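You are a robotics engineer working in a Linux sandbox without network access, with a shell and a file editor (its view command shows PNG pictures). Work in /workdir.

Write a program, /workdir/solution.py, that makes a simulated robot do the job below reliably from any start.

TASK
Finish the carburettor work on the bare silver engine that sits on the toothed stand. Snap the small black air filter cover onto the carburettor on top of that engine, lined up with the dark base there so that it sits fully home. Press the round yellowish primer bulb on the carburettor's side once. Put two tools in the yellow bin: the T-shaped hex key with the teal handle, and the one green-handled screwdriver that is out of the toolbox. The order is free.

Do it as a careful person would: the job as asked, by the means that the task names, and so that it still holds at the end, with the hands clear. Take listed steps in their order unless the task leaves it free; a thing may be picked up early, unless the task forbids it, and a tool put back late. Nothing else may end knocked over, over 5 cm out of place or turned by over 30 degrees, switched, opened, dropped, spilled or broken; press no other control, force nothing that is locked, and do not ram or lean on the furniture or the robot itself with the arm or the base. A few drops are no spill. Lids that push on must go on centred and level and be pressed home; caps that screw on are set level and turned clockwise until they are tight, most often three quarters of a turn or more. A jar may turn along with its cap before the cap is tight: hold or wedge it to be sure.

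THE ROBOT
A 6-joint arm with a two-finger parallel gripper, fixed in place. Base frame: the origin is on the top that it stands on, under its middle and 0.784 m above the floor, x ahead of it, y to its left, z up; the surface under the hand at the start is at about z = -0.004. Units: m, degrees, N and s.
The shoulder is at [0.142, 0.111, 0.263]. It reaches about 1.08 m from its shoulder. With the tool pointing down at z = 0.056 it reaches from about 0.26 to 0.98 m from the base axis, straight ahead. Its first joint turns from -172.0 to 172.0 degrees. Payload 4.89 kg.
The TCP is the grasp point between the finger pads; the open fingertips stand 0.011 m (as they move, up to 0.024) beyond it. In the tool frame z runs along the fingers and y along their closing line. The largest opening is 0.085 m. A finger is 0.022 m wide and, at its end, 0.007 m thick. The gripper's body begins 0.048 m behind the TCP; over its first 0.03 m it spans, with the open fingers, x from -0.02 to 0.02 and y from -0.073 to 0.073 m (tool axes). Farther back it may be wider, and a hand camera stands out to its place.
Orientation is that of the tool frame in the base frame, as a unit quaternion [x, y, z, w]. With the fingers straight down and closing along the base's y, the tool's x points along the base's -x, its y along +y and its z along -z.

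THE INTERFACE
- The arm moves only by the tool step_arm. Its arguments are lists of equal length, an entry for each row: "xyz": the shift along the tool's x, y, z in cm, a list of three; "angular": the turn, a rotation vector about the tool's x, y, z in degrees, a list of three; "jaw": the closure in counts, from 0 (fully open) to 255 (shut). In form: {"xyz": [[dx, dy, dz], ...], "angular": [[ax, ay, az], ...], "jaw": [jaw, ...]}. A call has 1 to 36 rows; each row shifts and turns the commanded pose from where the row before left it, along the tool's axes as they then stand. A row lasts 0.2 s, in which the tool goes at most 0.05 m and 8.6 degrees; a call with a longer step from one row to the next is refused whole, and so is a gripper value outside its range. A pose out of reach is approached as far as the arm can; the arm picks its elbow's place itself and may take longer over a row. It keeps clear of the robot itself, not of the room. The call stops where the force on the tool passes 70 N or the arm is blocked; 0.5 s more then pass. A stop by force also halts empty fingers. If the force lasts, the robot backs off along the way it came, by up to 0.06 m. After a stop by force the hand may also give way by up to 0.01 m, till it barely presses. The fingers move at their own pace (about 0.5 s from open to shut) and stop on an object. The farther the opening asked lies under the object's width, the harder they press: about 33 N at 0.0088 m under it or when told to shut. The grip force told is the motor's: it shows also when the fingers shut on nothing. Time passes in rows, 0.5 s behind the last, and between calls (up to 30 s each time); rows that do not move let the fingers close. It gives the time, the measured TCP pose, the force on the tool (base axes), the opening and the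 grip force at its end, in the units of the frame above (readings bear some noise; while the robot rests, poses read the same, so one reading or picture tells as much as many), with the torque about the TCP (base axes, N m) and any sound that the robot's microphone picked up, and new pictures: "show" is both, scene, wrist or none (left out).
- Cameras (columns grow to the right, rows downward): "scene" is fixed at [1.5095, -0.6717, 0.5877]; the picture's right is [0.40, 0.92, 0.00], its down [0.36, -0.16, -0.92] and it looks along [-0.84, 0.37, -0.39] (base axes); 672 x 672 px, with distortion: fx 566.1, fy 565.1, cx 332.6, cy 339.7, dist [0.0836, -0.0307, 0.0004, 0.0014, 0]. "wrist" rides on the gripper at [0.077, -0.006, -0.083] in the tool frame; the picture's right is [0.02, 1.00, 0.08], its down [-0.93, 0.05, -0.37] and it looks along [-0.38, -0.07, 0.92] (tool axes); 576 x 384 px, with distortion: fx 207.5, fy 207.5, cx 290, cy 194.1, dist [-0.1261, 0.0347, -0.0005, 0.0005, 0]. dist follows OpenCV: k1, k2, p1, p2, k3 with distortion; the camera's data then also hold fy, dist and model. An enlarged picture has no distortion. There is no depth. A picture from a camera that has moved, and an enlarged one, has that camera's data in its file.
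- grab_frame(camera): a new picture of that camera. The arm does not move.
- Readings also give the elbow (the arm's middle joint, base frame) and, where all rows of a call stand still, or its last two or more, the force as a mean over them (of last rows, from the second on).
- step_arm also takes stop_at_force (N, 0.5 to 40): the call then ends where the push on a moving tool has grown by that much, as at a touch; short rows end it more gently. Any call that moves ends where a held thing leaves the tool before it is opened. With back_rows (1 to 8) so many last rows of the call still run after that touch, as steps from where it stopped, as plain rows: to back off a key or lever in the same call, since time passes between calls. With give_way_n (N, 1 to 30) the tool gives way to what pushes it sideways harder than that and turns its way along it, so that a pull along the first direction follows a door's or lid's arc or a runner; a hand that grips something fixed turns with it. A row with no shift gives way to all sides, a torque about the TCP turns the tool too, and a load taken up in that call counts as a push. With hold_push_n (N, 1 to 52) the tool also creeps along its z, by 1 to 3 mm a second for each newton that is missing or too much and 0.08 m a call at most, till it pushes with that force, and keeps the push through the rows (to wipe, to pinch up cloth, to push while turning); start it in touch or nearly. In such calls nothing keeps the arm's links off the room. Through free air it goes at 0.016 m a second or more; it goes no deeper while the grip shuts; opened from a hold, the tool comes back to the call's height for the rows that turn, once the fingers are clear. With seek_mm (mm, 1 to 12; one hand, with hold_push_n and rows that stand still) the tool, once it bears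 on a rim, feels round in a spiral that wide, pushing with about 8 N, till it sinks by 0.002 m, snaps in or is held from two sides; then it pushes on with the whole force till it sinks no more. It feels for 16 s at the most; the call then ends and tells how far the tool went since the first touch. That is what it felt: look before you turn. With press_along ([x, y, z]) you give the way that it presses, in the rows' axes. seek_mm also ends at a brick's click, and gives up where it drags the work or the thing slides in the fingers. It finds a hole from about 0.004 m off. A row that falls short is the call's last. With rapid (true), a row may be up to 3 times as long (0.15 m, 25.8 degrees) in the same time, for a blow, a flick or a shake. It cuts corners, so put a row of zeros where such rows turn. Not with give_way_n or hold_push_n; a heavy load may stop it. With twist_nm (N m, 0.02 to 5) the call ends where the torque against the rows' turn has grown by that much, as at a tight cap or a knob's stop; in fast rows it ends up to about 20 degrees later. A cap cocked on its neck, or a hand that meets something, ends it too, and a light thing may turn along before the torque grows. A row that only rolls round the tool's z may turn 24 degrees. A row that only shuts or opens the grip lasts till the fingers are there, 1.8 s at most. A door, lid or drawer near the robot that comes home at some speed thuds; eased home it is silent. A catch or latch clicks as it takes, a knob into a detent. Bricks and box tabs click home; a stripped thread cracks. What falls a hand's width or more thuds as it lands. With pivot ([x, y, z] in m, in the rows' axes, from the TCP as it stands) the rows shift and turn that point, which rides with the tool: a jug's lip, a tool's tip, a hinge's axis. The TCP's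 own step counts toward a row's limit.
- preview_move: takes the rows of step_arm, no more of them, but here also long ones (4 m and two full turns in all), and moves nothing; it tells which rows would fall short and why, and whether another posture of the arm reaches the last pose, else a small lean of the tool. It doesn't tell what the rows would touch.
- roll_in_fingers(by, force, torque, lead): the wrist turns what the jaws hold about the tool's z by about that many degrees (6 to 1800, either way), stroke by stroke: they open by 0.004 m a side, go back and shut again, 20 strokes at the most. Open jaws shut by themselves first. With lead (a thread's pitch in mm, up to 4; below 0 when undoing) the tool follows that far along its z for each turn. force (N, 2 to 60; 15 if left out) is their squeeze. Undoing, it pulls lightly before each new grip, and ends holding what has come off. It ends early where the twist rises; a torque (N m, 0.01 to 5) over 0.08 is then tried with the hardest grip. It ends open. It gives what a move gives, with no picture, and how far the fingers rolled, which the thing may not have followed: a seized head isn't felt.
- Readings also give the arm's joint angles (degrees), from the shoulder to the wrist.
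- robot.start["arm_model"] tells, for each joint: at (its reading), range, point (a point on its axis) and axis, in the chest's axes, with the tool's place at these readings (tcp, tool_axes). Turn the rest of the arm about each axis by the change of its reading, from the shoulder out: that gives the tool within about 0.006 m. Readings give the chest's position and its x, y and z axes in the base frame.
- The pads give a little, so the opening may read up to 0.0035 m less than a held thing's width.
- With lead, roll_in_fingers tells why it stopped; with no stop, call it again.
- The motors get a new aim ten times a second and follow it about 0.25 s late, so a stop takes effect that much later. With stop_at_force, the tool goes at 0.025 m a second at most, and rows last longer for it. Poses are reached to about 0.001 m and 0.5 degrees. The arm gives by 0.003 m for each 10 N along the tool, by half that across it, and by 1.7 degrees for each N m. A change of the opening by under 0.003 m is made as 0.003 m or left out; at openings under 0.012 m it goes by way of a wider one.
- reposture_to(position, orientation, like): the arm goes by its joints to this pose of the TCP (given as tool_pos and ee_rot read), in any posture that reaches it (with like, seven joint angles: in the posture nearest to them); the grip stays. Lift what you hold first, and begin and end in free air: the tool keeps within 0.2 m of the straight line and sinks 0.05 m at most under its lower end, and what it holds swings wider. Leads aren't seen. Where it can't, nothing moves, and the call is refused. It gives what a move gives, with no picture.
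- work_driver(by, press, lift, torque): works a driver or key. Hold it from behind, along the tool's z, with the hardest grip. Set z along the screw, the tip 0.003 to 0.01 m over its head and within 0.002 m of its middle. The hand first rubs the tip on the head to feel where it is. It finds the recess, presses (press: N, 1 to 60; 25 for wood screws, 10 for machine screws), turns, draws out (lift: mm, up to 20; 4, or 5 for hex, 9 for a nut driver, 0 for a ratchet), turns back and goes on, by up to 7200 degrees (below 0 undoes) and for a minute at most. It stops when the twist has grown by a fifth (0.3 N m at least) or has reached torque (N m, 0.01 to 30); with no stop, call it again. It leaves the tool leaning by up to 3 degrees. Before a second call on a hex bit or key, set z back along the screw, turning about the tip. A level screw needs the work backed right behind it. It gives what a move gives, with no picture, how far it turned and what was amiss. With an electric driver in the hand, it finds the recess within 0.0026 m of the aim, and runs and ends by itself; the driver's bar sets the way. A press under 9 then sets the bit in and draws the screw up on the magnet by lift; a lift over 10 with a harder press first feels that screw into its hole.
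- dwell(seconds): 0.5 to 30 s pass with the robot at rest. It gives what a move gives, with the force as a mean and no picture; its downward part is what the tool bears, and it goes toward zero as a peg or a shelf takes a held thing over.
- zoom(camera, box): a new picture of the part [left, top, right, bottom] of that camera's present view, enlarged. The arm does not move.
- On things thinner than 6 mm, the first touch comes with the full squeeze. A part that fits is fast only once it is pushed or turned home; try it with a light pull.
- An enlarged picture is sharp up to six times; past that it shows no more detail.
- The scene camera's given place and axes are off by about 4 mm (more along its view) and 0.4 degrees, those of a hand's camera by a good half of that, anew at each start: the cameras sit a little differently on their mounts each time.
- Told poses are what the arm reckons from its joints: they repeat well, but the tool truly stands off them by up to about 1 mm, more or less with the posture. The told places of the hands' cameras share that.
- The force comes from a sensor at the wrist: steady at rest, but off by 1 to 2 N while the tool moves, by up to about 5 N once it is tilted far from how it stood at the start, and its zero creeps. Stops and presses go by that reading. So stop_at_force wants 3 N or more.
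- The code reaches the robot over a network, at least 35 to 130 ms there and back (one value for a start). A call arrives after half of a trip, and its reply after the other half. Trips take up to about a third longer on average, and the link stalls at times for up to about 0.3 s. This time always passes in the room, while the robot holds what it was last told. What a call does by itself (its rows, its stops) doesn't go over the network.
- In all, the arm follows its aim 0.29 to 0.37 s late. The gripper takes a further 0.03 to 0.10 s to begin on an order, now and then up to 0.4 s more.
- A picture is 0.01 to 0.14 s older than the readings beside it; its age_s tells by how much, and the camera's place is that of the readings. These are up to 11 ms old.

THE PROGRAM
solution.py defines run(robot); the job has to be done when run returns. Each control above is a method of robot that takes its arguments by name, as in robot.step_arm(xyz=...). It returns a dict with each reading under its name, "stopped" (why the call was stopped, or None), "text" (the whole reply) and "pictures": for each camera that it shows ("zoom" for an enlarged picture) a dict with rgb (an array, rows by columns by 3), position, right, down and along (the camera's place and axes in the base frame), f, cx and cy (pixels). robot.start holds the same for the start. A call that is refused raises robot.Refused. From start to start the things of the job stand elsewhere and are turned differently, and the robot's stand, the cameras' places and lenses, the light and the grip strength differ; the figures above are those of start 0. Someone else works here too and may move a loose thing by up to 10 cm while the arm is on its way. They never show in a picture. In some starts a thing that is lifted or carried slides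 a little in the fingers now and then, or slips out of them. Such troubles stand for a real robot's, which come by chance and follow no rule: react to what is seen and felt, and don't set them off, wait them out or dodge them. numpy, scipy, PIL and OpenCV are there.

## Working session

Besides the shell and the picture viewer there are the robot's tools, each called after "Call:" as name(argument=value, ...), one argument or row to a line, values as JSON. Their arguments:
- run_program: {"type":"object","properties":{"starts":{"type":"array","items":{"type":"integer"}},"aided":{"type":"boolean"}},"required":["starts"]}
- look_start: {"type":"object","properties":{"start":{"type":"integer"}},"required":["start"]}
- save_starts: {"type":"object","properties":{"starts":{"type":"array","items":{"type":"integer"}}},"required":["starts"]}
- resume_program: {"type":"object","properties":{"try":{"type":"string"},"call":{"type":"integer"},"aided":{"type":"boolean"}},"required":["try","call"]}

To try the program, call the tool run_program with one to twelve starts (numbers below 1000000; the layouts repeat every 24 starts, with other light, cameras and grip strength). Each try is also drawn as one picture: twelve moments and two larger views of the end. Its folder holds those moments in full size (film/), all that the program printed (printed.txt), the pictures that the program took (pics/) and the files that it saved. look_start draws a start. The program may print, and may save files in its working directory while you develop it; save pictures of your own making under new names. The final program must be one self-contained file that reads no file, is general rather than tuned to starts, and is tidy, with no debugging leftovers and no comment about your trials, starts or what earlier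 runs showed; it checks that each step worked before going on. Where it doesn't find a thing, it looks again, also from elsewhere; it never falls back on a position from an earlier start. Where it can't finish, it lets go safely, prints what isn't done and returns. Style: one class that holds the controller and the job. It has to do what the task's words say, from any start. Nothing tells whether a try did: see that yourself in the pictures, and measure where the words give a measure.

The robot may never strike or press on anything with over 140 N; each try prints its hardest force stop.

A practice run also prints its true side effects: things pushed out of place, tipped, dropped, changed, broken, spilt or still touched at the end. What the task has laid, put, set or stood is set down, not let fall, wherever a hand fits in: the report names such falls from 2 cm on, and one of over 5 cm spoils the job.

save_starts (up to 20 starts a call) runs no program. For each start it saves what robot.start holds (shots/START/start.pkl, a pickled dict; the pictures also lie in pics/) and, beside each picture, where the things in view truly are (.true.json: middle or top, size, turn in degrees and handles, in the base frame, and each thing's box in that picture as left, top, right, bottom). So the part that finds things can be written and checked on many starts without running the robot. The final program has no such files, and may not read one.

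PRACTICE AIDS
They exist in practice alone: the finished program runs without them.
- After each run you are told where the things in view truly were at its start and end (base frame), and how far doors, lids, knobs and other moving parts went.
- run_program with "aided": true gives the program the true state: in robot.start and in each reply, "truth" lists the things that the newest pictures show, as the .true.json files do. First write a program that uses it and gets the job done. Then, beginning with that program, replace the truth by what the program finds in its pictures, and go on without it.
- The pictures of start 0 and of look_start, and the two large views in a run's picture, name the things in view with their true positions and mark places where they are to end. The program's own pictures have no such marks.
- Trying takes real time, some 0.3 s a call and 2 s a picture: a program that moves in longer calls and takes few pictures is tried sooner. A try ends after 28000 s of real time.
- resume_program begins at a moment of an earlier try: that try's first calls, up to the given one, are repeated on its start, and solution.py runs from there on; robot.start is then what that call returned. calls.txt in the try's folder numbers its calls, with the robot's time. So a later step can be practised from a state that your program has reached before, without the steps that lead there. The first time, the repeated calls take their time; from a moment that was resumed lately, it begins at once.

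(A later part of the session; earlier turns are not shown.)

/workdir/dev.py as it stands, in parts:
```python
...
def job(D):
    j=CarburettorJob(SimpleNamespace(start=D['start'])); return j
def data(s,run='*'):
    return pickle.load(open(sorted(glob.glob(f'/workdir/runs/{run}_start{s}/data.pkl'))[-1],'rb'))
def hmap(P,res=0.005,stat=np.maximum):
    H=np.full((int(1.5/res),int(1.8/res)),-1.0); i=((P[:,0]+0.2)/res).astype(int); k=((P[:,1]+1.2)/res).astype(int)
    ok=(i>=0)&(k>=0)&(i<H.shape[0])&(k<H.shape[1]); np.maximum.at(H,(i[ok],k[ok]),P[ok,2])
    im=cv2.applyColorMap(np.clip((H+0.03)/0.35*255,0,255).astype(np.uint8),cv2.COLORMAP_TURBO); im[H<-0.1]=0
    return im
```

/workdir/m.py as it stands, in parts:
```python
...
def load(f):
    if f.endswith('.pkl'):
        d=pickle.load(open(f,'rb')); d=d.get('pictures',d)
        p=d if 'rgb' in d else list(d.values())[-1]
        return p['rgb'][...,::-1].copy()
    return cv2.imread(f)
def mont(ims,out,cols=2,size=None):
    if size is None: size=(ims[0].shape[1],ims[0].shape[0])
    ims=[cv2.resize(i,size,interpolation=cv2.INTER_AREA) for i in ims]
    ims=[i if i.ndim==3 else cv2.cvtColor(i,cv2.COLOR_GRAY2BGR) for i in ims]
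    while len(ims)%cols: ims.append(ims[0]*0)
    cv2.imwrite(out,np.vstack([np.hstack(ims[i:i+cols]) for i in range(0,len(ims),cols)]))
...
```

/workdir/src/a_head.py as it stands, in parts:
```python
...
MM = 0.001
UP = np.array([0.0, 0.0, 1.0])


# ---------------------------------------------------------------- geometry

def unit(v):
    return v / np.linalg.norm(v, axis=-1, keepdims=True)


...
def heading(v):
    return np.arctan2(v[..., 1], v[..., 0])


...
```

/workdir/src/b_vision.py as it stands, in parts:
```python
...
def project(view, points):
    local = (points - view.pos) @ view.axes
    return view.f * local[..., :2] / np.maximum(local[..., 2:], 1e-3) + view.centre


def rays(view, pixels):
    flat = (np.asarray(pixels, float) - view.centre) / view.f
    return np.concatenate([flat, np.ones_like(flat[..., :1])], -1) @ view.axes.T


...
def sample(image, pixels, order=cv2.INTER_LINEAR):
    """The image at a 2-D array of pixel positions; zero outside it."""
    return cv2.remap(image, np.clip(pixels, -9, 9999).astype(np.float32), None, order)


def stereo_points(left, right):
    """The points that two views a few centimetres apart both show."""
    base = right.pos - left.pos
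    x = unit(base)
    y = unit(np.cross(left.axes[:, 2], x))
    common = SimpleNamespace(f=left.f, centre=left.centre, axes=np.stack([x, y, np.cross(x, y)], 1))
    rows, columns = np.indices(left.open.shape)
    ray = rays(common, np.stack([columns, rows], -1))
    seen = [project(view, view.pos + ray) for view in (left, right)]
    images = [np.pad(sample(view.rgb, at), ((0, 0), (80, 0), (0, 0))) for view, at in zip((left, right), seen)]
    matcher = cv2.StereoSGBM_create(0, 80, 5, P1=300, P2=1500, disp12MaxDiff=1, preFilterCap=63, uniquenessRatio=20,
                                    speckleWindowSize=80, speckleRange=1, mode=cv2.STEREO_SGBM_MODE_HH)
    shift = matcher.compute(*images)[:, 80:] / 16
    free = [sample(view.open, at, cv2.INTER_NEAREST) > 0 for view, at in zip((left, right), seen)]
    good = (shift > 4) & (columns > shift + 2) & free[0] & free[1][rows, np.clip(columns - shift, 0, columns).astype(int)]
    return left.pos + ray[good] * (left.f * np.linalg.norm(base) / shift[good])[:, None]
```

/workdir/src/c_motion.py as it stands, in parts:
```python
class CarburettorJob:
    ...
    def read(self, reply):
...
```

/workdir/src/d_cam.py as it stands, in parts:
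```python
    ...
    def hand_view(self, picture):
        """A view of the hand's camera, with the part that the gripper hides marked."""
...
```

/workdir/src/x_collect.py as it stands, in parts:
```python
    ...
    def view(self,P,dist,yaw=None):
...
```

```bash
cd /workdir && cat src/c_motion.py src/d_cam.py src/x_collect.py dev.py m.py rect.py
```

```text
class CarburettorJob:
    """Controller and job. A step that cannot be done raises RuntimeError."""

    def __init__(self, robot):
        self.robot = robot
        self.heard = []
        self.read(robot.start)
        self.pos, self.rot = self.true_pos, self.true_rot
        self.opening = 0.085
        self.table = 0.0
        self.load = np.zeros((0, 4))
        self.obstacles = {}
        self.tree = None
        self.mount = np.zeros(6)
        self.measure_arm(robot.start)
        self.set_up_cameras(robot.start["pictures"])

    # ------------------------------------------------------------ arm model

    def measure_arm(self, start):
        model = start["arm_model"]
        point, left = np.array(model["point"]), np.array(model["axis"][1])
        self.shoulder = point[0] + start["chest position"]
        self.offsets = (point - point[0]) @ left
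        flat = point - np.outer(self.offsets, left)
        self.upper, self.fore = np.linalg.norm(flat[3] - flat[1]), np.linalg.norm(flat[4] - flat[3])
        self.hand = point[5, 2] - model["tcp"][2]
        self.link = np.linalg.norm((point[6] - point[5])[:2])

    def joints(self, pos, rot):
        """Pan, lift, bend, pitch, swing and roll for tool poses; NaN where they are out of reach."""
        z = rot[..., 2]
        wrist = pos - self.hand * z - self.shoulder
        with np.errstate(invalid="ignore"):
            pan = heading(wrist) - np.arcsin(self.offsets[5] / np.hypot(wrist[..., 0], wrist[..., 1]))
            out = np.stack([np.cos(pan), np.sin(pan), 0 * pan], -1)
            left = np.cross(UP, out)
            link = unit(np.cross(z, left))
            end = wrist - self.link * link
            u, v = np.sum(end * out, -1), end[..., 2]
            bend = np.arccos((u * u + v * v - self.upper ** 2 - self.fore ** 2) / (2 * self.upper * self.fore))
        lift = np.arctan2(v, u) + np.arctan2(self.fore * np.sin(bend), self.upper + self.fore * np.cos(bend))
        pitch = np.arctan2(link[..., 2], np.sum(link * out, -1))
        swing = np.arcsin(np.sum(z * left, -1))
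        roll = np.arctan2(np.sum(rot[..., 1] * link, -1), -np.sum(rot[..., 0] * link, -1))
        return np.stack([pan, lift, bend, pitch, swing, roll], -1)

    @staticmethod
    def in_range(q):
        pan, _, bend, _, _, roll = np.moveaxis(np.degrees(q), -1, 0)
        return (abs(pan) < 115) & (bend > 14) & (bend < 160) & (abs(roll) < 172)

    def posture(self, q):
        """Tool position and axes, elbow, forearm's end and the arm's left for joint values."""
        pan, lift, bend, pitch, swing, roll = np.moveaxis(q[..., None], -2, 0)
        out = np.concatenate([np.cos(pan), np.sin(pan), 0 * pan], -1)
        left = np.cross(UP, out)

        def raised(angle):
            return np.cos(angle) * out + np.sin(angle) * UP

        elbow = self.shoulder + self.upper * raised(lift)
        end = elbow + self.fore * raised(lift - bend)
        link = raised(pitch)
        z = np.cos(swing) * raised(pitch - np.pi / 2) + np.sin(swing) * left
        x = -np.cos(roll) * link - np.sin(roll) * np.cross(z, link)
        pos = end + self.offsets[5] * left + self.link * link + self.hand * z
        return pos, np.stack([x, np.cross(z, x), z], -1), elbow, end, left

    def arm_balls(self, q):
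        """Centres and radii of balls that cover the arm's links."""
        pos, rot, elbow, end, left = self.posture(q)
        upper, fore, wrist = (self.offsets[i] * left for i in (1, 3, 5))
        neck = pos - self.hand * rot[..., 2]
        links = [((self.shoulder + elbow) / 2 + upper, elbow + upper, 0.052, 6),
                 (elbow + fore, elbow + 1.1 * upper, 0.062, 5),
                 (elbow + fore, end + fore, 0.044, 13),
                 (end - 2 * fore, end + wrist, 0.045, 5),
                 (end + wrist, neck, 0.052, 3),
                 (neck, pos - 0.125 * rot[..., 2], 0.041, 6)]
        centres = np.concatenate([np.linspace(a, b, n, axis=-2) for a, b, _, n in links], -2)
        return centres, np.concatenate([[radius] * n for _, _, radius, n in links])

    def hand_balls(self, opening):
        """Balls (x, y, z, radius in the tool frame) that cover the gripper and its camera."""
        half, tip = opening / 2 / MM, tip_reach(opening) / MM
        knuckle = np.interp(half, [0, 17, 43], [54, 59, 62]), np.interp(half, [0, 17, 43], [-68, -76, -90])
        side = [(x, half + 6, tip - back, 7) for x in (-5, 5) for back in (7, 19, 31)]
        side += [(0, half + 8, tip - 46, 15), (0, 22, -68, 21), (0, 22, -90, 22), (-41, 7, -95, 15), (-41, 7, -112, 15)]
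        side += [(0, y, z, 8) for y, z in np.linspace((half + 24, tip - 50), knuckle, 6)]
        side += [(24, 14, -115, 15), (-24, 14, -115, 15)]
        side = np.array(side) * MM
        camera = self.eye - 0.018 * self.eye_axes[:, 2]
        return np.vstack([side, side * [1, -1, 1, 1], [*camera, 0.022], [0.052, 0, -0.118, 0.012]])

    def set_obstacle(self, name, points):
        self.obstacles[name] = points
        self.tree = cKDTree(np.vstack(list(self.obstacles.values())))

    def gap(self, centres, radii):
        """Least free distance (up to 5 cm) between each set of balls and the known obstacles."""
        if self.tree is None:
            return np.full(centres.shape[:-2], 0.05)
        distance = self.tree.query(centres, distance_upper_bound=0.05 + radii.max())[0]
        return np.minimum((distance - radii).min(-1), 0.05)

    def clearance(self, q, opening=None):
        """Free distance round the arm, the hand and its load; -1 where the joints can't do it."""
        balls = np.vstack([self.hand_balls(self.opening if opening is None else opening), self.load])
        result = np.full(q.shape[:-1], -1.0)
        ok = self.in_range(q)
        pos, rot = self.posture(q[ok])[:2]
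        hand = pos[:, None] + balls[:, :3] @ rot.swapaxes(1, 2)
        arm, radii = self.arm_balls(q[ok])
        over_table = (arm[..., 2] - radii).min(-1) - self.table
        result[ok] = np.minimum.reduce([self.gap(hand, balls[:, 3]), self.gap(arm, radii), over_table])
        return result

    # ------------------------------------------------------------ moving

    def read(self, reply):
        self.reply = reply
        self.true_pos = np.array(reply["tool_pos"])
        self.true_rot = Rotation.from_quat(reply["ee_rot"]).as_matrix()
        self.force = np.array(reply.get("mean force", reply["contact_force"]))
        self.width = reply["width"]
        if reply.get("heard"):
            self.heard.append(str(reply["heard"]))

    def rows(self, poses):
        """The arguments of step_arm that lead from the commanded pose through these poses."""
        steps = list(zip([(self.pos, self.rot)] + poses, poses))
        jaw = int(np.clip(round(255 - self.opening / 0.085 * 255), 0, 255))
        return dict(xyz=[(100 * a[1].T @ (b[0] - a[0])).tolist() for a, b in steps],
                    angular=[Rotation.from_matrix(a[1].T @ b[1]).as_rotvec(degrees=True).tolist() for a, b in steps],
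                    jaw=[jaw] * len(steps))

    def send(self, poses, **options):
        """Go through the poses, a row each. Returns why the arm stopped, or None."""
        for first in range(0, len(poses), 36):
            part = poses[first:first + 36]
            self.read(self.robot.step_arm(**self.rows(part), **options))
            self.pos, self.rot = part[-1]
            astray = np.linalg.norm(self.true_pos - self.pos) > 0.008 + 0.0004 * np.linalg.norm(self.force)
            if self.reply["stopped"] or astray:
                self.pos, self.rot = self.true_pos, self.true_rot
                return self.reply["stopped"] or "the arm fell short"
        return None

    def rest(self, rows=2):
        return self.send([(self.pos, self.rot)] * rows)

    def set_jaw(self, opening):
        self.opening = opening
        return self.rest(1)

    def slide(self, pos, rot=None, step=0.02, settle=1, **options):
        """Move the tool along a straight line."""
        twist = Rotation.from_matrix(self.rot.T @ (self.rot if rot is None else rot)).as_rotvec()
        count = int(np.ceil(max(np.linalg.norm(pos - self.pos) / step, np.linalg.norm(twist) / 0.1, 1)))
        shares = list(np.arange(1, count + 1) / count) + [1] * settle
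        return self.send([(self.pos + s * (pos - self.pos), self.rot @ turn(s * twist)) for s in shares], **options)

    def touch(self, pos, force=4.0):
        """Creep towards pos; tells whether something was met on the way."""
        return self.slide(pos, step=0.003, settle=0, stop_at_force=force) is not None

    def trim(self, pos, rot):
        """Go to a pose nearby and take out what the servos leave over."""
        self.slide(pos, rot, step=0.01, settle=3)
        for _ in range(2):
            if np.linalg.norm(pos - self.true_pos) > 0.4 * MM:
                self.slide(self.pos + pos - self.true_pos, settle=3)

    def route(self, goal):
        """A way through joint space to the goal: the most direct one that keeps clear, else the clearest."""
        start = self.joints(self.pos, self.rot)

        def hub(q, height, radius):
            pos, rot = self.posture(q)[:2]
            out = (pos - self.shoulder) * [1, 1, 0]
            out *= np.clip(np.linalg.norm(out), 0.36, radius) / np.linalg.norm(out)
            upright = self.joints(self.shoulder * [1, 1, 0] + out + max(height, pos[2]) * UP, hand_axes(0))
            return np.r_[upright[:5], q[5]]

        ways = [[start, goal]]
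        for height, radius in ((0.25, 0.85), (0.4, 0.78), (0.4, 0.62), (0.5, 0.7), (0.5, 0.5)):
            a, b = hub(start, height, radius), hub(goal, height, radius)
            ways += [[start, a, goal], [start, b, goal], [start, a, b, goal]]
        best = (-np.inf, None)
        for way in ways:
            q = along_line(np.array(way) * JOINT_SWEEP, 0.012) / JOINT_SWEEP
            free = self.clearance(q)
            steps = np.arange(len(q))
            wanted = np.minimum.reduce([free[0] + 0.002 * steps, free[-1] + 0.002 * steps[::-1], 0.035 + 0 * steps])
            merit = (free - wanted).min()
            if merit > best[0]:
                best = (merit, q, (free - np.minimum(wanted, 0.003)).min())
            if merit > -0.002:
                break
        return best[1] if best[2] > -0.004 else None

    def travel(self, pos, rot):
        """Go to a pose round the obstacles. Tells whether the tool got there."""
        goal = self.joints(pos, rot)
        q = self.route(goal) if self.in_range(goal) else None
        if q is None:
            return False
        places, axes = self.posture(q)[:2]
        turns = Rotation.from_matrix(axes[:-1].swapaxes(1, 2) @ axes[1:]).magnitude()
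        pace = 0.7 if len(self.load) else 1.0
        cost = np.r_[0, np.cumsum(np.maximum(np.linalg.norm(np.diff(places, axis=0), axis=1) / 0.045, turns / 0.135))]
        count = int(np.ceil(cost[-1] / pace)) + 2
        speed = np.minimum(np.minimum(np.arange(1, count + 1), np.arange(count, 0, -1)), 3)
        at = np.cumsum(speed) / speed.sum() * cost[-1]
        poses = list(zip(*self.posture(np.stack([np.interp(at, cost, joint) for joint in q.T], -1))[:2]))
        return self.send(poses + poses[-1:]) is None

    # ------------------------------------------------------------ looking

    def set_up_cameras(self, pictures):
        self.balance = {name: grey_balance(picture["rgb"]) for name, picture in pictures.items()}
        self.lens = pictures["wrist"]
        view = make_view(self.lens, 1)
        self.eye, self.eye_axes = self.rot.T @ (view.pos - self.pos), self.rot.T @ view.axes

    def hand_view(self, picture):
        """A view of the hand's camera, with the part that the gripper hides marked."""
        view = make_view(picture, self.balance["wrist"])
        riding = SimpleNamespace(f=view.f, centre=view.centre, pos=self.eye, axes=self.eye_axes)
        half, tip = self.width / 2, tip_reach(self.width)
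        boxes = [([-0.022, 0.022], [-0.08, 0.08], [-0.07, -0.048])]
        for side in (1, -1):
            boxes += [([-0.014, 0.014], side * (half + np.array([-0.002, 0.016])), [tip - 0.04, tip + 0.003]),
                      ([-0.02, 0.02], side * (half + np.array([-0.002, 0.036])), [-0.06, tip - 0.034])]
        for box in boxes:
            corners = project(remounted(riding, self.mount), np.array(list(product(*box))))
            cv2.fillConvexPoly(view.open, cv2.convexHull(corners.astype(np.int32)), 0)
        return remounted(view, self.mount)

    def set_up_cameras(self, pictures):
        w = pictures["wrist"]; self.w=w
        self.eye = self.rot.T @ (w["position"] - self.pos)
        self.eye_axes = self.rot.T @ np.array([w["right"], w["down"], w["along"]]).T
    def zoom(s,P,half):
        Rc=s.true_rot@s.eye_axes; c=s.true_pos+s.true_rot@s.eye; w=s.w; W,H=576,384
        q=Rc.T@(np.array(P)-c); x=q[:2]/q[2]; r2=x@x; x=x*(1+w['dist'][0]*r2+w['dist'][1]*r2*r2)
        u=x*w['f']+[w['cx'],w['cy']]; h=half/q[2]*w['f']
        return s.robot.zoom(camera='wrist',box=[max(0,int(u[0]-h)),max(0,int(u[1]-h)),min(W,int(u[0]+h)),min(H,int(u[1]+h))])
    def view(self,P,dist,yaw=None):
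        C=[]
        q0=self.joints(self.pos,self.rot)
        out=unit((P-self.shoulder)*[1,1,0])
        for y in (np.radians(np.arange(0,360,20)) if yaw is None else yaw+np.radians([0,-15,15,-30,30])):
            for lean in (0,0.2,0.4,0.6):
                R=turn(np.cross(out,UP)*lean)@hand_axes(y)
                sight=R@unit(np.array([-0.2,0,1]))
                p=P-sight*dist-R@self.eye; q=self.joints(p,R)
                cost=lean*3+(abs(q[5]-q0[5])*0.2 if yaw is None else abs(y-yaw))
                C.append((cost,p,R,q))
        fr=self.clearance(np.array([c[3] for c in C]))
        C=sorted([c for c,f in zip(C,fr) if f>0.015],key=lambda c:c[0])
        for c in C[:3]:
            if self.travel(c[1],c[2]): self.rest(1); return True
            print('travel failed',self.reply['stopped'])
        print('no view',P); return False
JOINT_SWEEP = np.array([0.8, 0.8, 0.5, 0.3, 0.25, 0.1])
def run(robot):
    import pickle
    j=CarburettorJob(robot); D={'start':robot.start,'survey':[]}
    T={t['name']:t for t in robot.start['truth']}
    def grab():
        r=robot.grab_frame(camera='wrist'); T.update({t['name']:t for t in r['truth']}); return r['pictures']['wrist']
    def zoom(P,h):
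        r=j.zoom(P,h); T.update({t['name']:t for t in r['truth']}); p=r['pictures']['zoom']; p['truth']=dict(T); return p
    def pair():
        a=grab(); s=j.slide(j.pos+j.rot@j.eye_axes[:,0]*0.045,step=0.045,settle=2); b=grab()
        if s: print(s)
        a['truth']=dict(T)
        return a,b
    sc=robot.start['pictures']['scene']; L=sc['position']+sc['along']*(0.1-sc['position'][2])/sc['along'][2]
    az0=heading(L-j.shoulder); print('az0',np.degrees(az0),L)
    for r,da,lean in [(0.45,-30,0),(0.45,0,0),(0.45,30,0),(0.74,30,0.15),(0.74,0,0.15),(0.74,-30,0.15)]:
        az=np.clip(az0+np.radians(da),-1.6,1.9); p=j.shoulder*[1,1,0]+[r*np.cos(az),r*np.sin(az),0.48]; R=hand_axes(az+np.pi,-lean)
        ok=j.travel(p,R); j.rest(1)
        if not ok: print(r,da,j.reply['text'])
        D['survey'].append(pair())
    c=T['carburettor']; Rc=about_z(np.radians(c['yaw'])); B=np.array(c['centre'])+Rc@[-0.0045,-0.0044,0.019]
    g=np.array(list(product(np.arange(-0.15,0.11,0.02),np.arange(-0.1,0.11,0.02),[-0.25,-0.2,-0.15,-0.1,-0.05]))+list(product(np.arange(-0.04,0.05,0.01),np.arange(-0.05,0.05,0.01),[0])))
    j.set_obstacle('engine',B+g@Rc.T)
    b=T['parts bin']; j.set_obstacle('bin',np.array(b['centre'])+np.array(list(product(np.linspace(-.5,.5,10),np.linspace(-.5,.5,15),[.5])))*b['size']@about_z(np.radians(b['yaw'])).T)
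    az=heading(B-j.shoulder); D['plate']=[]
    for d,dy in [(0.24,0),(0.15,-100),(0.15,0),(0.15,100)]:
        if j.view(B,d,az+np.pi+np.radians(dy)): D['plate'].append(zoom(B,0.06 if d<0.2 else 0.09))
    K=np.array(c['centre'])+Rc@[-0.209,0.043,-0.256]
    for n,P,d in [('cover',K,0.3),('driver',np.array(T['short green screwdriver']['centre']),0.3),('key',np.array(T['four millimetre tee hex key']['centre']),0.3),('bin',np.array(b['centre']),0.36)]:
        if j.view(P,d):
            D[n]=[zoom(P,0.1 if n!='bin' else 0.2),*pair()]
    D['truth']=T
    pickle.dump(D,open('data.pkl','wb'))
import pickle,glob,os,numpy as np,cv2,time
from m import mont
np.set_printoptions(suppress=True,precision=4,linewidth=200)
exec(''.join(open(f).read() for f in sorted(glob.glob('/workdir/src/[a-w]_*.py'))))
def job(D):
    j=CarburettorJob(SimpleNamespace(start=D['start'])); return j
def data(s,run='*'):
    return pickle.load(open(sorted(glob.glob(f'/workdir/runs/{run}_start{s}/data.pkl'))[-1],'rb'))
def hmap(P,res=0.005,stat=np.maximum):
    H=np.full((int(1.5/res),int(1.8/res)),-1.0); i=((P[:,0]+0.2)/res).astype(int); k=((P[:,1]+1.2)/res).astype(int)
    ok=(i>=0)&(k>=0)&(i<H.shape[0])&(k<H.shape[1]); np.maximum.at(H,(i[ok],k[ok]),P[ok,2])
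    im=cv2.applyColorMap(np.clip((H+0.03)/0.35*255,0,255).astype(np.uint8),cv2.COLORMAP_TURBO); im[H<-0.1]=0
    return im
import sys,cv2,numpy as np,pickle
def load(f):
    if f.endswith('.pkl'):
        d=pickle.load(open(f,'rb')); d=d.get('pictures',d)
        p=d if 'rgb' in d else list(d.values())[-1]
        return p['rgb'][...,::-1].copy()
    return cv2.imread(f)
def mont(ims,out,cols=2,size=None):
    if size is None: size=(ims[0].shape[1],ims[0].shape[0])
    ims=[cv2.resize(i,size,interpolation=cv2.INTER_AREA) for i in ims]
    ims=[i if i.ndim==3 else cv2.cvtColor(i,cv2.COLOR_GRAY2BGR) for i in ims]
    while len(ims)%cols: ims.append(ims[0]*0)
    cv2.imwrite(out,np.vstack([np.hstack(ims[i:i+cols]) for i in range(0,len(ims),cols)]))
if __name__=='__main__':
    cols=int(sys.argv[1]); g=float(sys.argv[2]); ims=[]
    for f in sys.argv[3:]:
        i=load(f); i=(255*(i/255.)**g).astype(np.uint8); cv2.putText(i,f[-28:],(5,15),0,0.5,(0,255,255),1); ims.append(i)
    mont(ims,'/workdir/v/a.png',cols,None if cols<=3 else (1728//cols,1152//cols))
import pickle,numpy as np,cv2
from m import mont
def pic(f):
    d=pickle.load(open(f,'rb')); return list(d['pictures'].values())[-1]
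def proj(p,P):
    R=np.array([p['right'],p['down'],p['along']]); q=(P-p['position'])@R.T
    x=q[...,:2]/q[...,2:]
    if 'dist' in p:
        r2=(x**2).sum(-1,keepdims=True); x=x*(1+p['dist'][0]*r2+p['dist'][1]*r2**2)
    return x*p['f']+[p['cx'],p['cy']]
def rect(p,c,yaw,half=0.06,res=0.0002,g=0.6,grid=True):
    n=int(round(2*half/res)); a=(np.arange(n)-n/2)*res
    X,Y=np.meshgrid(a,-a); t=np.radians(yaw)
    P=np.stack([c[0]+X*np.cos(t)-Y*np.sin(t),c[1]+X*np.sin(t)+Y*np.cos(t),X*0+c[2]],-1)
    u=proj(p,P).astype(np.float32)
    im=cv2.remap(p['rgb'][...,::-1].copy(),u[...,0],u[...,1],cv2.INTER_CUBIC)
    im=(255*(im/255.)**g).astype(np.uint8)
    if grid:
        k=int(half*100)
        for i in range(-k,k+1):
            for j in range(-k,k+1): cv2.circle(im,(int(n/2+i*0.01/res),int(n/2+j*0.01/res)),1 if i or j else 3,(0,255,0) if i and j else (0,0,255),-1)
    return im
if __name__=='__main__':
    D='runs/004_start0/'
    ims=[rect(pic(D+f'{n}.pkl'),[0.447,-0.259,0.284],48.3) for n in('c0','c4','c9')]
    ims+=[rect(pic(D+f'{n}.pkl'),[0.276,-0.386,z],84,g=.5) for n,z in(('k0',0.008),('k1',0.008),('k0',0.022))]
    mont(ims,'v/a.png',3)
```

View /workdir/start0/pics/000_scene.png

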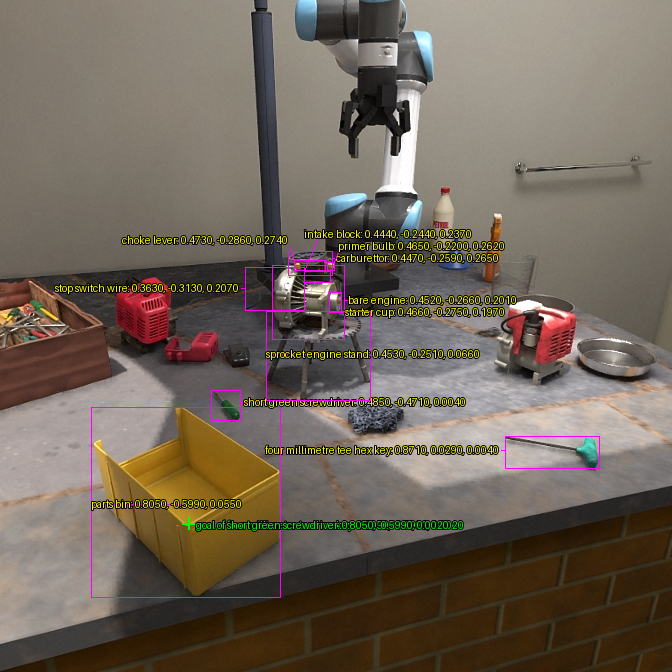

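```bash
cd /workdir && cat > t.py <<'E'
from dev import *
D=data(0)
for k,t in D['truth'].items(): print(k,{a:b for a,b in t.items() if a!='name'})
ims=[p[0]['rgb'][...,::-1] for p in D['survey']]+[D[n][1]['rgb'][...,::-1] for n in ('cover','driver','key')]
mont(ims,'v/a.png',3)
E
python t.py
```

```text
carburettor {'centre': [0.447, -0.259, 0.265], 'size': [0.069, 0.089, 0.037], 'yaw': 48.0, 'tilt': 0, 'foot_top_z': [0.247, 0.284]}
primer bulb {'centre': [0.465, -0.22, 0.262], 'moves': 'slides', 'axis': [-0.66, -0.75, 0.0], 'now': -0.0, 'shut_open': [0.0, 0.006]}
four millimetre tee hex key {'centre': [0.871, 0.029, 0.004], 'size': [0.15, 0.078, 0.018], 'yaw': -132.0, 'tilt': 0, 'foot_top_z': [-0.004, 0.013]}
parts bin {'centre': [0.805, -0.599, 0.055], 'size': [0.148, 0.254, 0.119], 'yaw': -68.0, 'tilt': 0, 'foot_top_z': [-0.004, 0.114], 'handles': [[0.69, -0.644, 0.057]]}
short green screwdriver {'centre': [0.485, -0.471, 0.004], 'size': [0.132, 0.019, 0.016], 'yaw': -172.0, 'tilt': 0, 'foot_top_z': [-0.004, 0.012]}
throttle lever {'centre': [0.432, -0.221, 0.262], 'moves': 'turns', 'axis': [0.75, -0.66, 0.0], 'pivot': [0.422, -0.226, 0.262], 'now': -0.0, 'shut_open': [0.0, 60.0]}
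right carburettor screw {'centre': [0.44, -0.23, 0.262], 'size': [0.009, 0.009, 0.045], 'yaw': 48.0, 'tilt': 0, 'foot_top_z': [0.239, 0.284]}
left carburettor screw {'centre': [0.447, -0.259, 0.262], 'size': [0.009, 0.009, 0.045], 'yaw': 48.0, 'tilt': 0, 'foot_top_z': [0.239, 0.284]}
choke lever {'centre': [0.473, -0.286, 0.274], 'moves': 'turns', 'axis': [0.0, 0.0, 1.0], 'pivot': [0.459, -0.274, 0.275], 'now': 0.0, 'shut_open': [0.0, 40.0]}
intake block {'centre': [0.444, -0.244, 0.237], 'size': [0.049, 0.04, 0.02], 'yaw': 48.0, 'tilt': 0, 'foot_top_z': [0.227, 0.247]}
spark plug {'centre': [0.396, -0.192, 0.185], 'size': [0.019, 0.022, 0.047], 'yaw': 48.0, 'tilt': 90, 'foot_top_z': [0.175, 0.196]}
bare engine {'centre': [0.452, -0.266, 0.201], 'size': [0.119, 0.16, 0.13], 'yaw': 48.0, 'tilt': 0, 'foot_top_z': [0.136, 0.266]}
starter cup {'centre': [0.466, -0.275, 0.197], 'handles': [[0.507, -0.228, 0.197]], 'moves': 'turns', 'axis': [0.66, 0.75, 0.0], 'pivot': [0.425, -0.321, 0.197], 'now': 0.0, 'shut_open': [0.0, 360.0]}
stop switch wire {'centre': [0.363, -0.313, 0.207], 'corners': [[0.381, -0.229, 0.233], [0.369, -0.383, 0.159], [0.369, -0.383, 0.159], [0.381, -0.229, 0.233]], 'top_z': 0.237}
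sprocket engine stand {'centre': [0.453, -0.251, 0.066], 'size': [0.222, 0.193, 0.14], 'yaw': 83.0, 'tilt': 0, 'foot_top_z': [-0.004, 0.136]}
engine cover {'centre': [0.116, -0.561, 0.098], 'size': [0.124, 0.11, 0.105], 'yaw': 25.0, 'tilt': 15, 'foot_top_z': [0.031, 0.165]}
ignition lead {'centre': [0.609, 0.137, 0.127], 'corners': [[0.592, 0.138, 0.108], [0.623, 0.128, 0.145], [0.639, 0.147, 0.159], [0.591, 0.162, 0.093]], 'top_z': 0.159}
spark plug boot {'centre': [0.644, 0.163, 0.149], 'size': [0.041, 0.033, 0.036], 'yaw': 103.0, 'tilt': 0, 'foot_top_z': [0.131, 0.167]}
spare engine spark plug {'centre': [0.646, 0.169, 0.128], 'size': [0.019, 0.022, 0.047], 'yaw': 103.0, 'tilt': 0, 'foot_top_z': [0.105, 0.152]}
second engine cover {'centre': [0.619, 0.224, 0.103], 'size': [0.124, 0.11, 0.105], 'yaw': 103.0, 'tilt': 3, 'foot_top_z': [0.048, 0.159]}
spare engine cover screw {'centre': [0.62, 0.21, 0.133], 'size': [0.009, 0.009, 0.016], 'yaw': 103.0, 'tilt': 0, 'foot_top_z': [0.125, 0.141]}
left socket screw {'centre': [0.423, -0.25, 0.231], 'size': [0.008, 0.008, 0.026], 'yaw': 48.0, 'tilt': 0, 'foot_top_z': [0.218, 0.244]}
air filter cover {'centre': [0.276, -0.386, 0.009], 'size': [0.064, 0.082, 0.027], 'yaw': 84.0, 'tilt': 0, 'foot_top_z': [-0.004, 0.023]}
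oily cotton rag {'centre': [0.669, -0.22, 0.01], 'corners': [[0.637, -0.237, 0.001], [0.68, -0.259, 0.016], [0.705, -0.221, 0.011], [0.664, -0.174, 0.011]], 'top_z': 0.03}
slotted cylinder cover {'centre': [0.215, -0.485, 0.022], 'size': [0.113, 0.097, 0.052], 'yaw': 62.0, 'tilt': 0, 'foot_top_z': [-0.004, 0.048]}
red engine {'centre': [0.095, -0.563, 0.058], 'size': [0.122, 0.104, 0.147], 'yaw': 25.0, 'tilt': 12, 'foot_top_z': [-0.027, 0.142]}
spare red engine {'centre': [0.614, 0.211, 0.064], 'size': [0.122, 0.104, 0.138], 'yaw': 103.0, 'tilt': 0, 'foot_top_z': [-0.004, 0.133]}
screw dish {'centre': [0.669, 0.403, 0.015], 'size': [0.162, 0.158, 0.039], 'yaw': 116.0, 'tilt': 0, 'foot_top_z': [-0.004, 0.035]}
```

View /workdir/v/a.png

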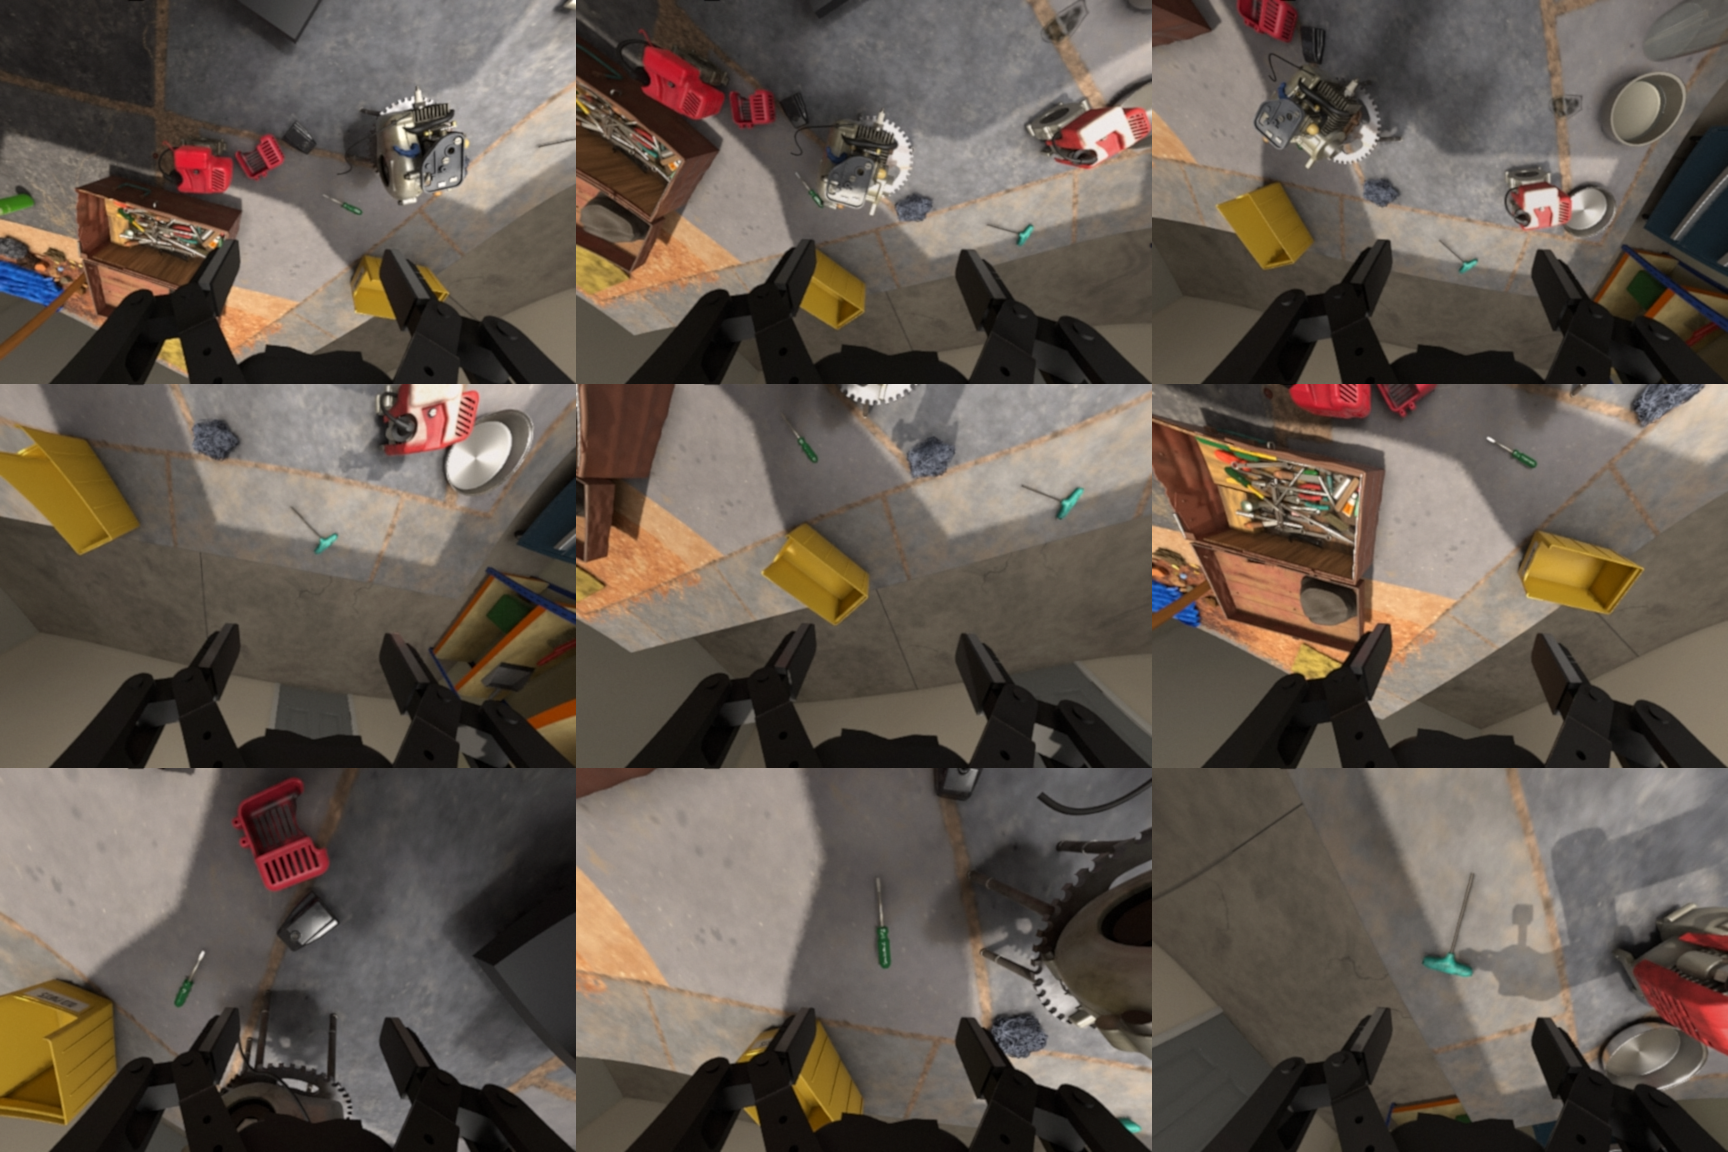

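```bash
cd /workdir && cat > lay.py <<'E'
from dev import *
import json
def truth(s):
    T={}
    for f in glob.glob(f'shots/{s}/pics/*.true.json'):
        d=json.load(open(f)); d=d if isinstance(d,list) else d.get('things',d)
        for t in d: T[t['name']]=t
    return T
N=dict(carb='carburettor',key='four millimetre tee hex key',drv='short green screwdriver',bin='parts bin')
if __name__=='__main__':
  for s in range(24):
    T=truth(s); st=pickle.load(open(f'shots/{s}/start.pkl','rb'))
    o=''
    for k,n in N.items():
        if n in T:
            c=np.array(T[n]['centre'])-[0.06,0,0]; o+=f" {k} az{np.degrees(heading(c)):5.0f} r{np.hypot(*c[:2]):.2f} y{(T[n]['yaw']-np.degrees(heading(c))+180)%360-180:5.0f} |"
        else: o+=f' {k} none                 |'
    p=np.array(st['tool_pos'])-[0.06,0,0]
    print(f'{s:2d}',o,f"start az{np.degrees(heading(p)):4.0f} r{np.hypot(*p[:2]):.2f} z{p[2]:.2f}")
E
python lay.py; ls shots/0/pics; cat runs/013_start1/calls.txt | tail -3
```

```text
 0  carb az  -34 r0.47 y   82 | key az    2 r0.81 y -134 | drv az  -48 r0.63 y -124 | bin az  -39 r0.96 y  -29 | start az -16 r0.39 z0.48
 1  carb az  -24 r0.44 y   85 | key az   10 r0.74 y  -85 | drv az  -15 r0.82 y   12 | bin az  -31 r0.84 y -102 | start az -69 r0.42 z0.44
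 2  carb az  -16 r0.47 y   78 | key az    8 r0.71 y  -94 | drv az  -14 r0.94 y  -91 | bin az  -33 r0.98 y   64 | start az -28 r0.41 z0.49
 3  carb az  -22 r0.79 y  -62 | key az  -46 r1.00 y  -26 | drv az  -48 r0.66 y -155 | bin az  -50 r0.36 y  113 | start az -18 r0.45 z0.42
 4  carb az  -23 r0.43 y   83 | key az   15 r0.75 y   77 | drv az  -25 r0.82 y  -89 | bin az  -38 r0.92 y   32 | start az -14 r0.50 z0.46
 5  carb az  -19 r0.67 y  -66 | key az  -54 r0.91 y  -49 | drv az  -34 r0.57 y  -74 | bin az  -58 r0.44 y -112 | start az -71 r0.54 z0.45
 6  carb az  -36 r0.46 y   86 | key az    7 r0.76 y -127 | drv az  -48 r0.64 y  137 | bin az  -37 r0.97 y -105 | start az -66 r0.46 z0.42
 7  carb az  -27 r0.46 y   83 | key az    7 r0.61 y -143 | drv az  -13 r0.83 y   34 | bin az  -45 r0.95 y -114 | start az -62 r0.44 z0.50
 8  carb az  -11 r0.60 y  -72 | key az  -47 r0.92 y -170 | drv az  -47 r0.61 y   35 | bin az  -48 r0.33 y   42 | start az -16 r0.48 z0.50
 9  carb az  -22 r0.50 y   79 | key az   21 r0.78 y  156 | drv az   -4 r0.82 y  -64 | bin az  -30 r0.88 y -171 | start az  -2 r0.50 z0.50
10  carb az  -60 r0.71 y  -62 | key az  -84 r1.07 y   29 | drv az  -76 r0.50 y  -23 | bin az  -89 r0.50 y   82 | start az -95 r0.48 z0.52
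11  carb az  -23 r0.50 y   81 | key az   12 r0.77 y  167 | drv az  -17 r0.89 y   48 | bin az  -31 r0.97 y    8 | start az -61 r0.43 z0.47
12  carb az  -16 r0.82 y  -62 | key az  -45 r0.99 y  121 | drv az  -37 r0.80 y  169 | bin az  -49 r0.38 y  173 | start az -19 r0.45 z0.45
13  carb az   24 r0.88 y  -61 | key az   -4 r1.01 y   84 | drv az   -5 r0.68 y   42 | bin az   -6 r0.46 y  -93 | start az   6 r0.41 z0.44
14  carb az  -28 r0.49 y   86 | key az   -1 r0.61 y   55 | drv az  -12 r0.78 y   21 | bin az  -30 r0.84 y   69 | start az -17 r0.51 z0.44
15  carb az  -14 r0.85 y  -60 | key az  -41 r1.00 y  118 | drv az  -38 r0.78 y -180 | bin az  -42 r0.45 y  -86 | start az -63 r0.53 z0.44
16  carb az  -28 r0.41 y   83 | key az   18 r0.43 y   89 | drv az    0 r0.60 y  -57 | bin az  -32 r0.72 y -124 | start az  -6 r0.47 z0.43
17  carb az  -24 r0.87 y  -58 | key az  -45 r1.02 y  -25 | drv az  -50 r0.74 y -109 | bin az  -34 r0.34 y -174 | start az -13 r0.53 z0.45
18  carb az  -70 r0.86 y  -60 | key az  -91 r1.11 y  -17 | drv az  -83 r0.74 y  -60 | bin az  -83 r0.33 y  166 | start az -83 r0.46 z0.51
19  carb az  -21 r0.84 y  -61 | key az  -46 r0.96 y  126 | drv az  -51 r0.72 y  139 | bin az  -50 r0.40 y  -41 | start az -75 r0.54 z0.48
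20  carb az  -16 r0.82 y  -59 | key az  -43 r0.90 y   -1 | drv az  -25 r0.72 y  -33 | bin az  -44 r0.57 y  -24 | start az   1 r0.50 z0.49
21  carb az  -33 r0.50 y   81 | key az   -3 r0.71 y  174 | drv az  -29 r0.71 y -110 | bin az  -46 r1.00 y   -8 | start az  -9 r0.58 z0.43
22  carb az  -28 r0.48 y   82 | key az    2 r0.68 y  -12 | drv az  -15 r0.84 y   -9 | bin az  -41 r1.05 y  -16 | start az  16 r0.44 z0.44
23  carb az  -86 r0.77 y -180 | key az  -64 r0.29 y  129 | drv az  -57 r0.58 y  146 | bin az  -55 r1.02 y  144 | start az -83 r0.48 z0.52
000_scene.json
000_scene.png
000_scene.true.json
000_wrist.json
000_wrist.png
000_wrist.true.json
64 77.2 s grab_frame
65 78.6 s step_arm
66 78.8 s grab_frame
```

```bash
cd /workdir && python - <<'E'
s=open('src/a_head.py').read()
s=s.replace("UP = np.array([0.0, 0.0, 1.0])\n","UP = np.array([0.0, 0.0, 1.0])\nFLAT = np.array([1.0, 1.0, 0.0])\nJOINT_SWEEP = np.array([0.8, 0.8, 0.5, 0.3, 0.25, 0.1])  # how far the hand moves for a radian of each joint\n")
open('src/a_head.py','w').write(s)
s=open('src/b_vision.py').read()
i=s.index('def stereo_points')
s=s[:i]+'''def stereo(left, right):
    """A depth picture (zero where unknown) from two views a few centimetres apart, with its points."""
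    base = right.pos - left.pos
    x = unit(base)
    y = unit(np.cross(left.axes[:, 2], x))
    scan = SimpleNamespace(f=left.f, centre=left.centre, pos=left.pos, axes=np.stack([x, y, np.cross(x, y)], 1))
    rows, columns = np.indices(left.open.shape)
    ray = rays(scan, np.stack([columns, rows], -1))
    seen = [project(view, view.pos + ray) for view in (left, right)]
    images = [np.pad(sample(view.rgb, at), ((0, 0), (80, 0), (0, 0))) for view, at in zip((left, right), seen)]
    matcher = cv2.StereoSGBM_create(0, 80, 5, P1=300, P2=1500, disp12MaxDiff=1, preFilterCap=63, uniquenessRatio=20,
                                    speckleWindowSize=80, speckleRange=1, mode=cv2.STEREO_SGBM_MODE_HH)
    shift = matcher.compute(*images)[:, 80:] / 16
    free = [sample(view.open, at, cv2.INTER_NEAREST) > 0 for view, at in zip((left, right), seen)]
    good = (shift > 4) & (columns > shift + 2) & free[0] & free[1][rows, np.clip(columns - shift, 0, columns).astype(int)]
    good &= ndimage.maximum_filter(shift, 3) - ndimage.minimum_filter(np.where(good, shift, 99), 3) < 1.5
    scan.depth = np.where(good, left.f * np.linalg.norm(base) / np.maximum(shift, 1), 0).astype(np.float32)
    scan.points = thinned(left.pos + ray[good] * scan.depth[good, None], 0.008, 3)
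    return scan


def thinned(points, cell, least=1):
    """The mean point of each cell that holds at least so many points."""
    keys = (np.floor(points / cell).astype(np.int64) + 4096) @ [2 ** 26, 2 ** 13, 1]
    _, index, count = np.unique(keys, return_inverse=True, return_counts=True)
    means = np.stack([np.bincount(index, column) for column in points.T], -1) / count[:, None]
    return means[count >= least]


def agreed(points, scans):
    """Which points the scans confirm more often than they see through them."""
    votes = np.zeros(len(points))
    for scan in scans:
        depth = (points - scan.pos) @ scan.axes[:, 2]
        pixels = np.round(project(scan, points)).astype(int)
        within = (depth > 0.05) & (pixels >= 0).all(1) & (pixels < scan.depth.shape[::-1]).all(1)
        column, row = pixels[within].T
        depth = depth[within]
        nearest = ndimage.minimum_filter(np.where(scan.depth > 0, scan.depth, 9), 3)[row, column]
        slack = 0.008 + 0.07 * depth ** 2
        votes[within] += 1.0 * (abs(scan.depth[row, column] - depth) < slack) - ((nearest < 9) & (nearest > depth + 1.5 * slack))
    return votes
'''
open('src/b_vision.py','w').write(s+'\n\n')
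E
cat > t.py <<'E'
from dev import *
ims=[]
for s in (0,3,10,22,23,20):
    D=data(s); j=job(D); t=time.time()
    sc=[stereo(j.hand_view(a),j.hand_view(b)) for a,b in D['survey']]
    P=np.vstack([c.points for c in sc]); near=P[(abs(P[:,2])<0.03)&(np.hypot(P[:,0],P[:,1])<0.9)]
    tab=np.median(near[:,2])
    P=P[(P[:,2]>tab+0.018)&(np.hypot(P[:,0],P[:,1])<1.35)]
    v=agreed(P,sc); print(s,len(P),(v>=1).sum(),(v>=2).sum(),time.time()-t,tab,D['truth']['parts bin']['foot_top_z'][0])
    im=hmap(P[v>=2]); im1=hmap(P[v==1]); m=(im.sum(2)==0); im[m]=im1[m]//3
    for n in ('carburettor','parts bin','four millimetre tee hex key','short green screwdriver','air filter cover'):
        if n in D['truth']:
            c=D['truth'][n]['centre']; cv2.circle(im,(int((c[1]+1.2)/.005),int((c[0]+.2)/.005)),4,(255,255,255),1)
    ims.append(im)
mont(ims,'v/a.png',3,(600,500))
E
python t.py
```

```text
0 23048 21570 14611 0.7399711608886719 -0.006642795164764986 -0.004
3 21494 20501 13407 0.7472355365753174 -0.004569700073428635 -0.009
10 17310 15935 9998 0.7285754680633545 0.0010898569985959838 -0.002
22 27518 26313 20671 0.7346217632293701 0.0016176467117453416 -0.002
23 8454 7691 5324 0.7093722820281982 -0.006399532380180777 -0.002
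20 22684 21447 14243 0.7325029373168945 0.0011477844518305396 0.0
```

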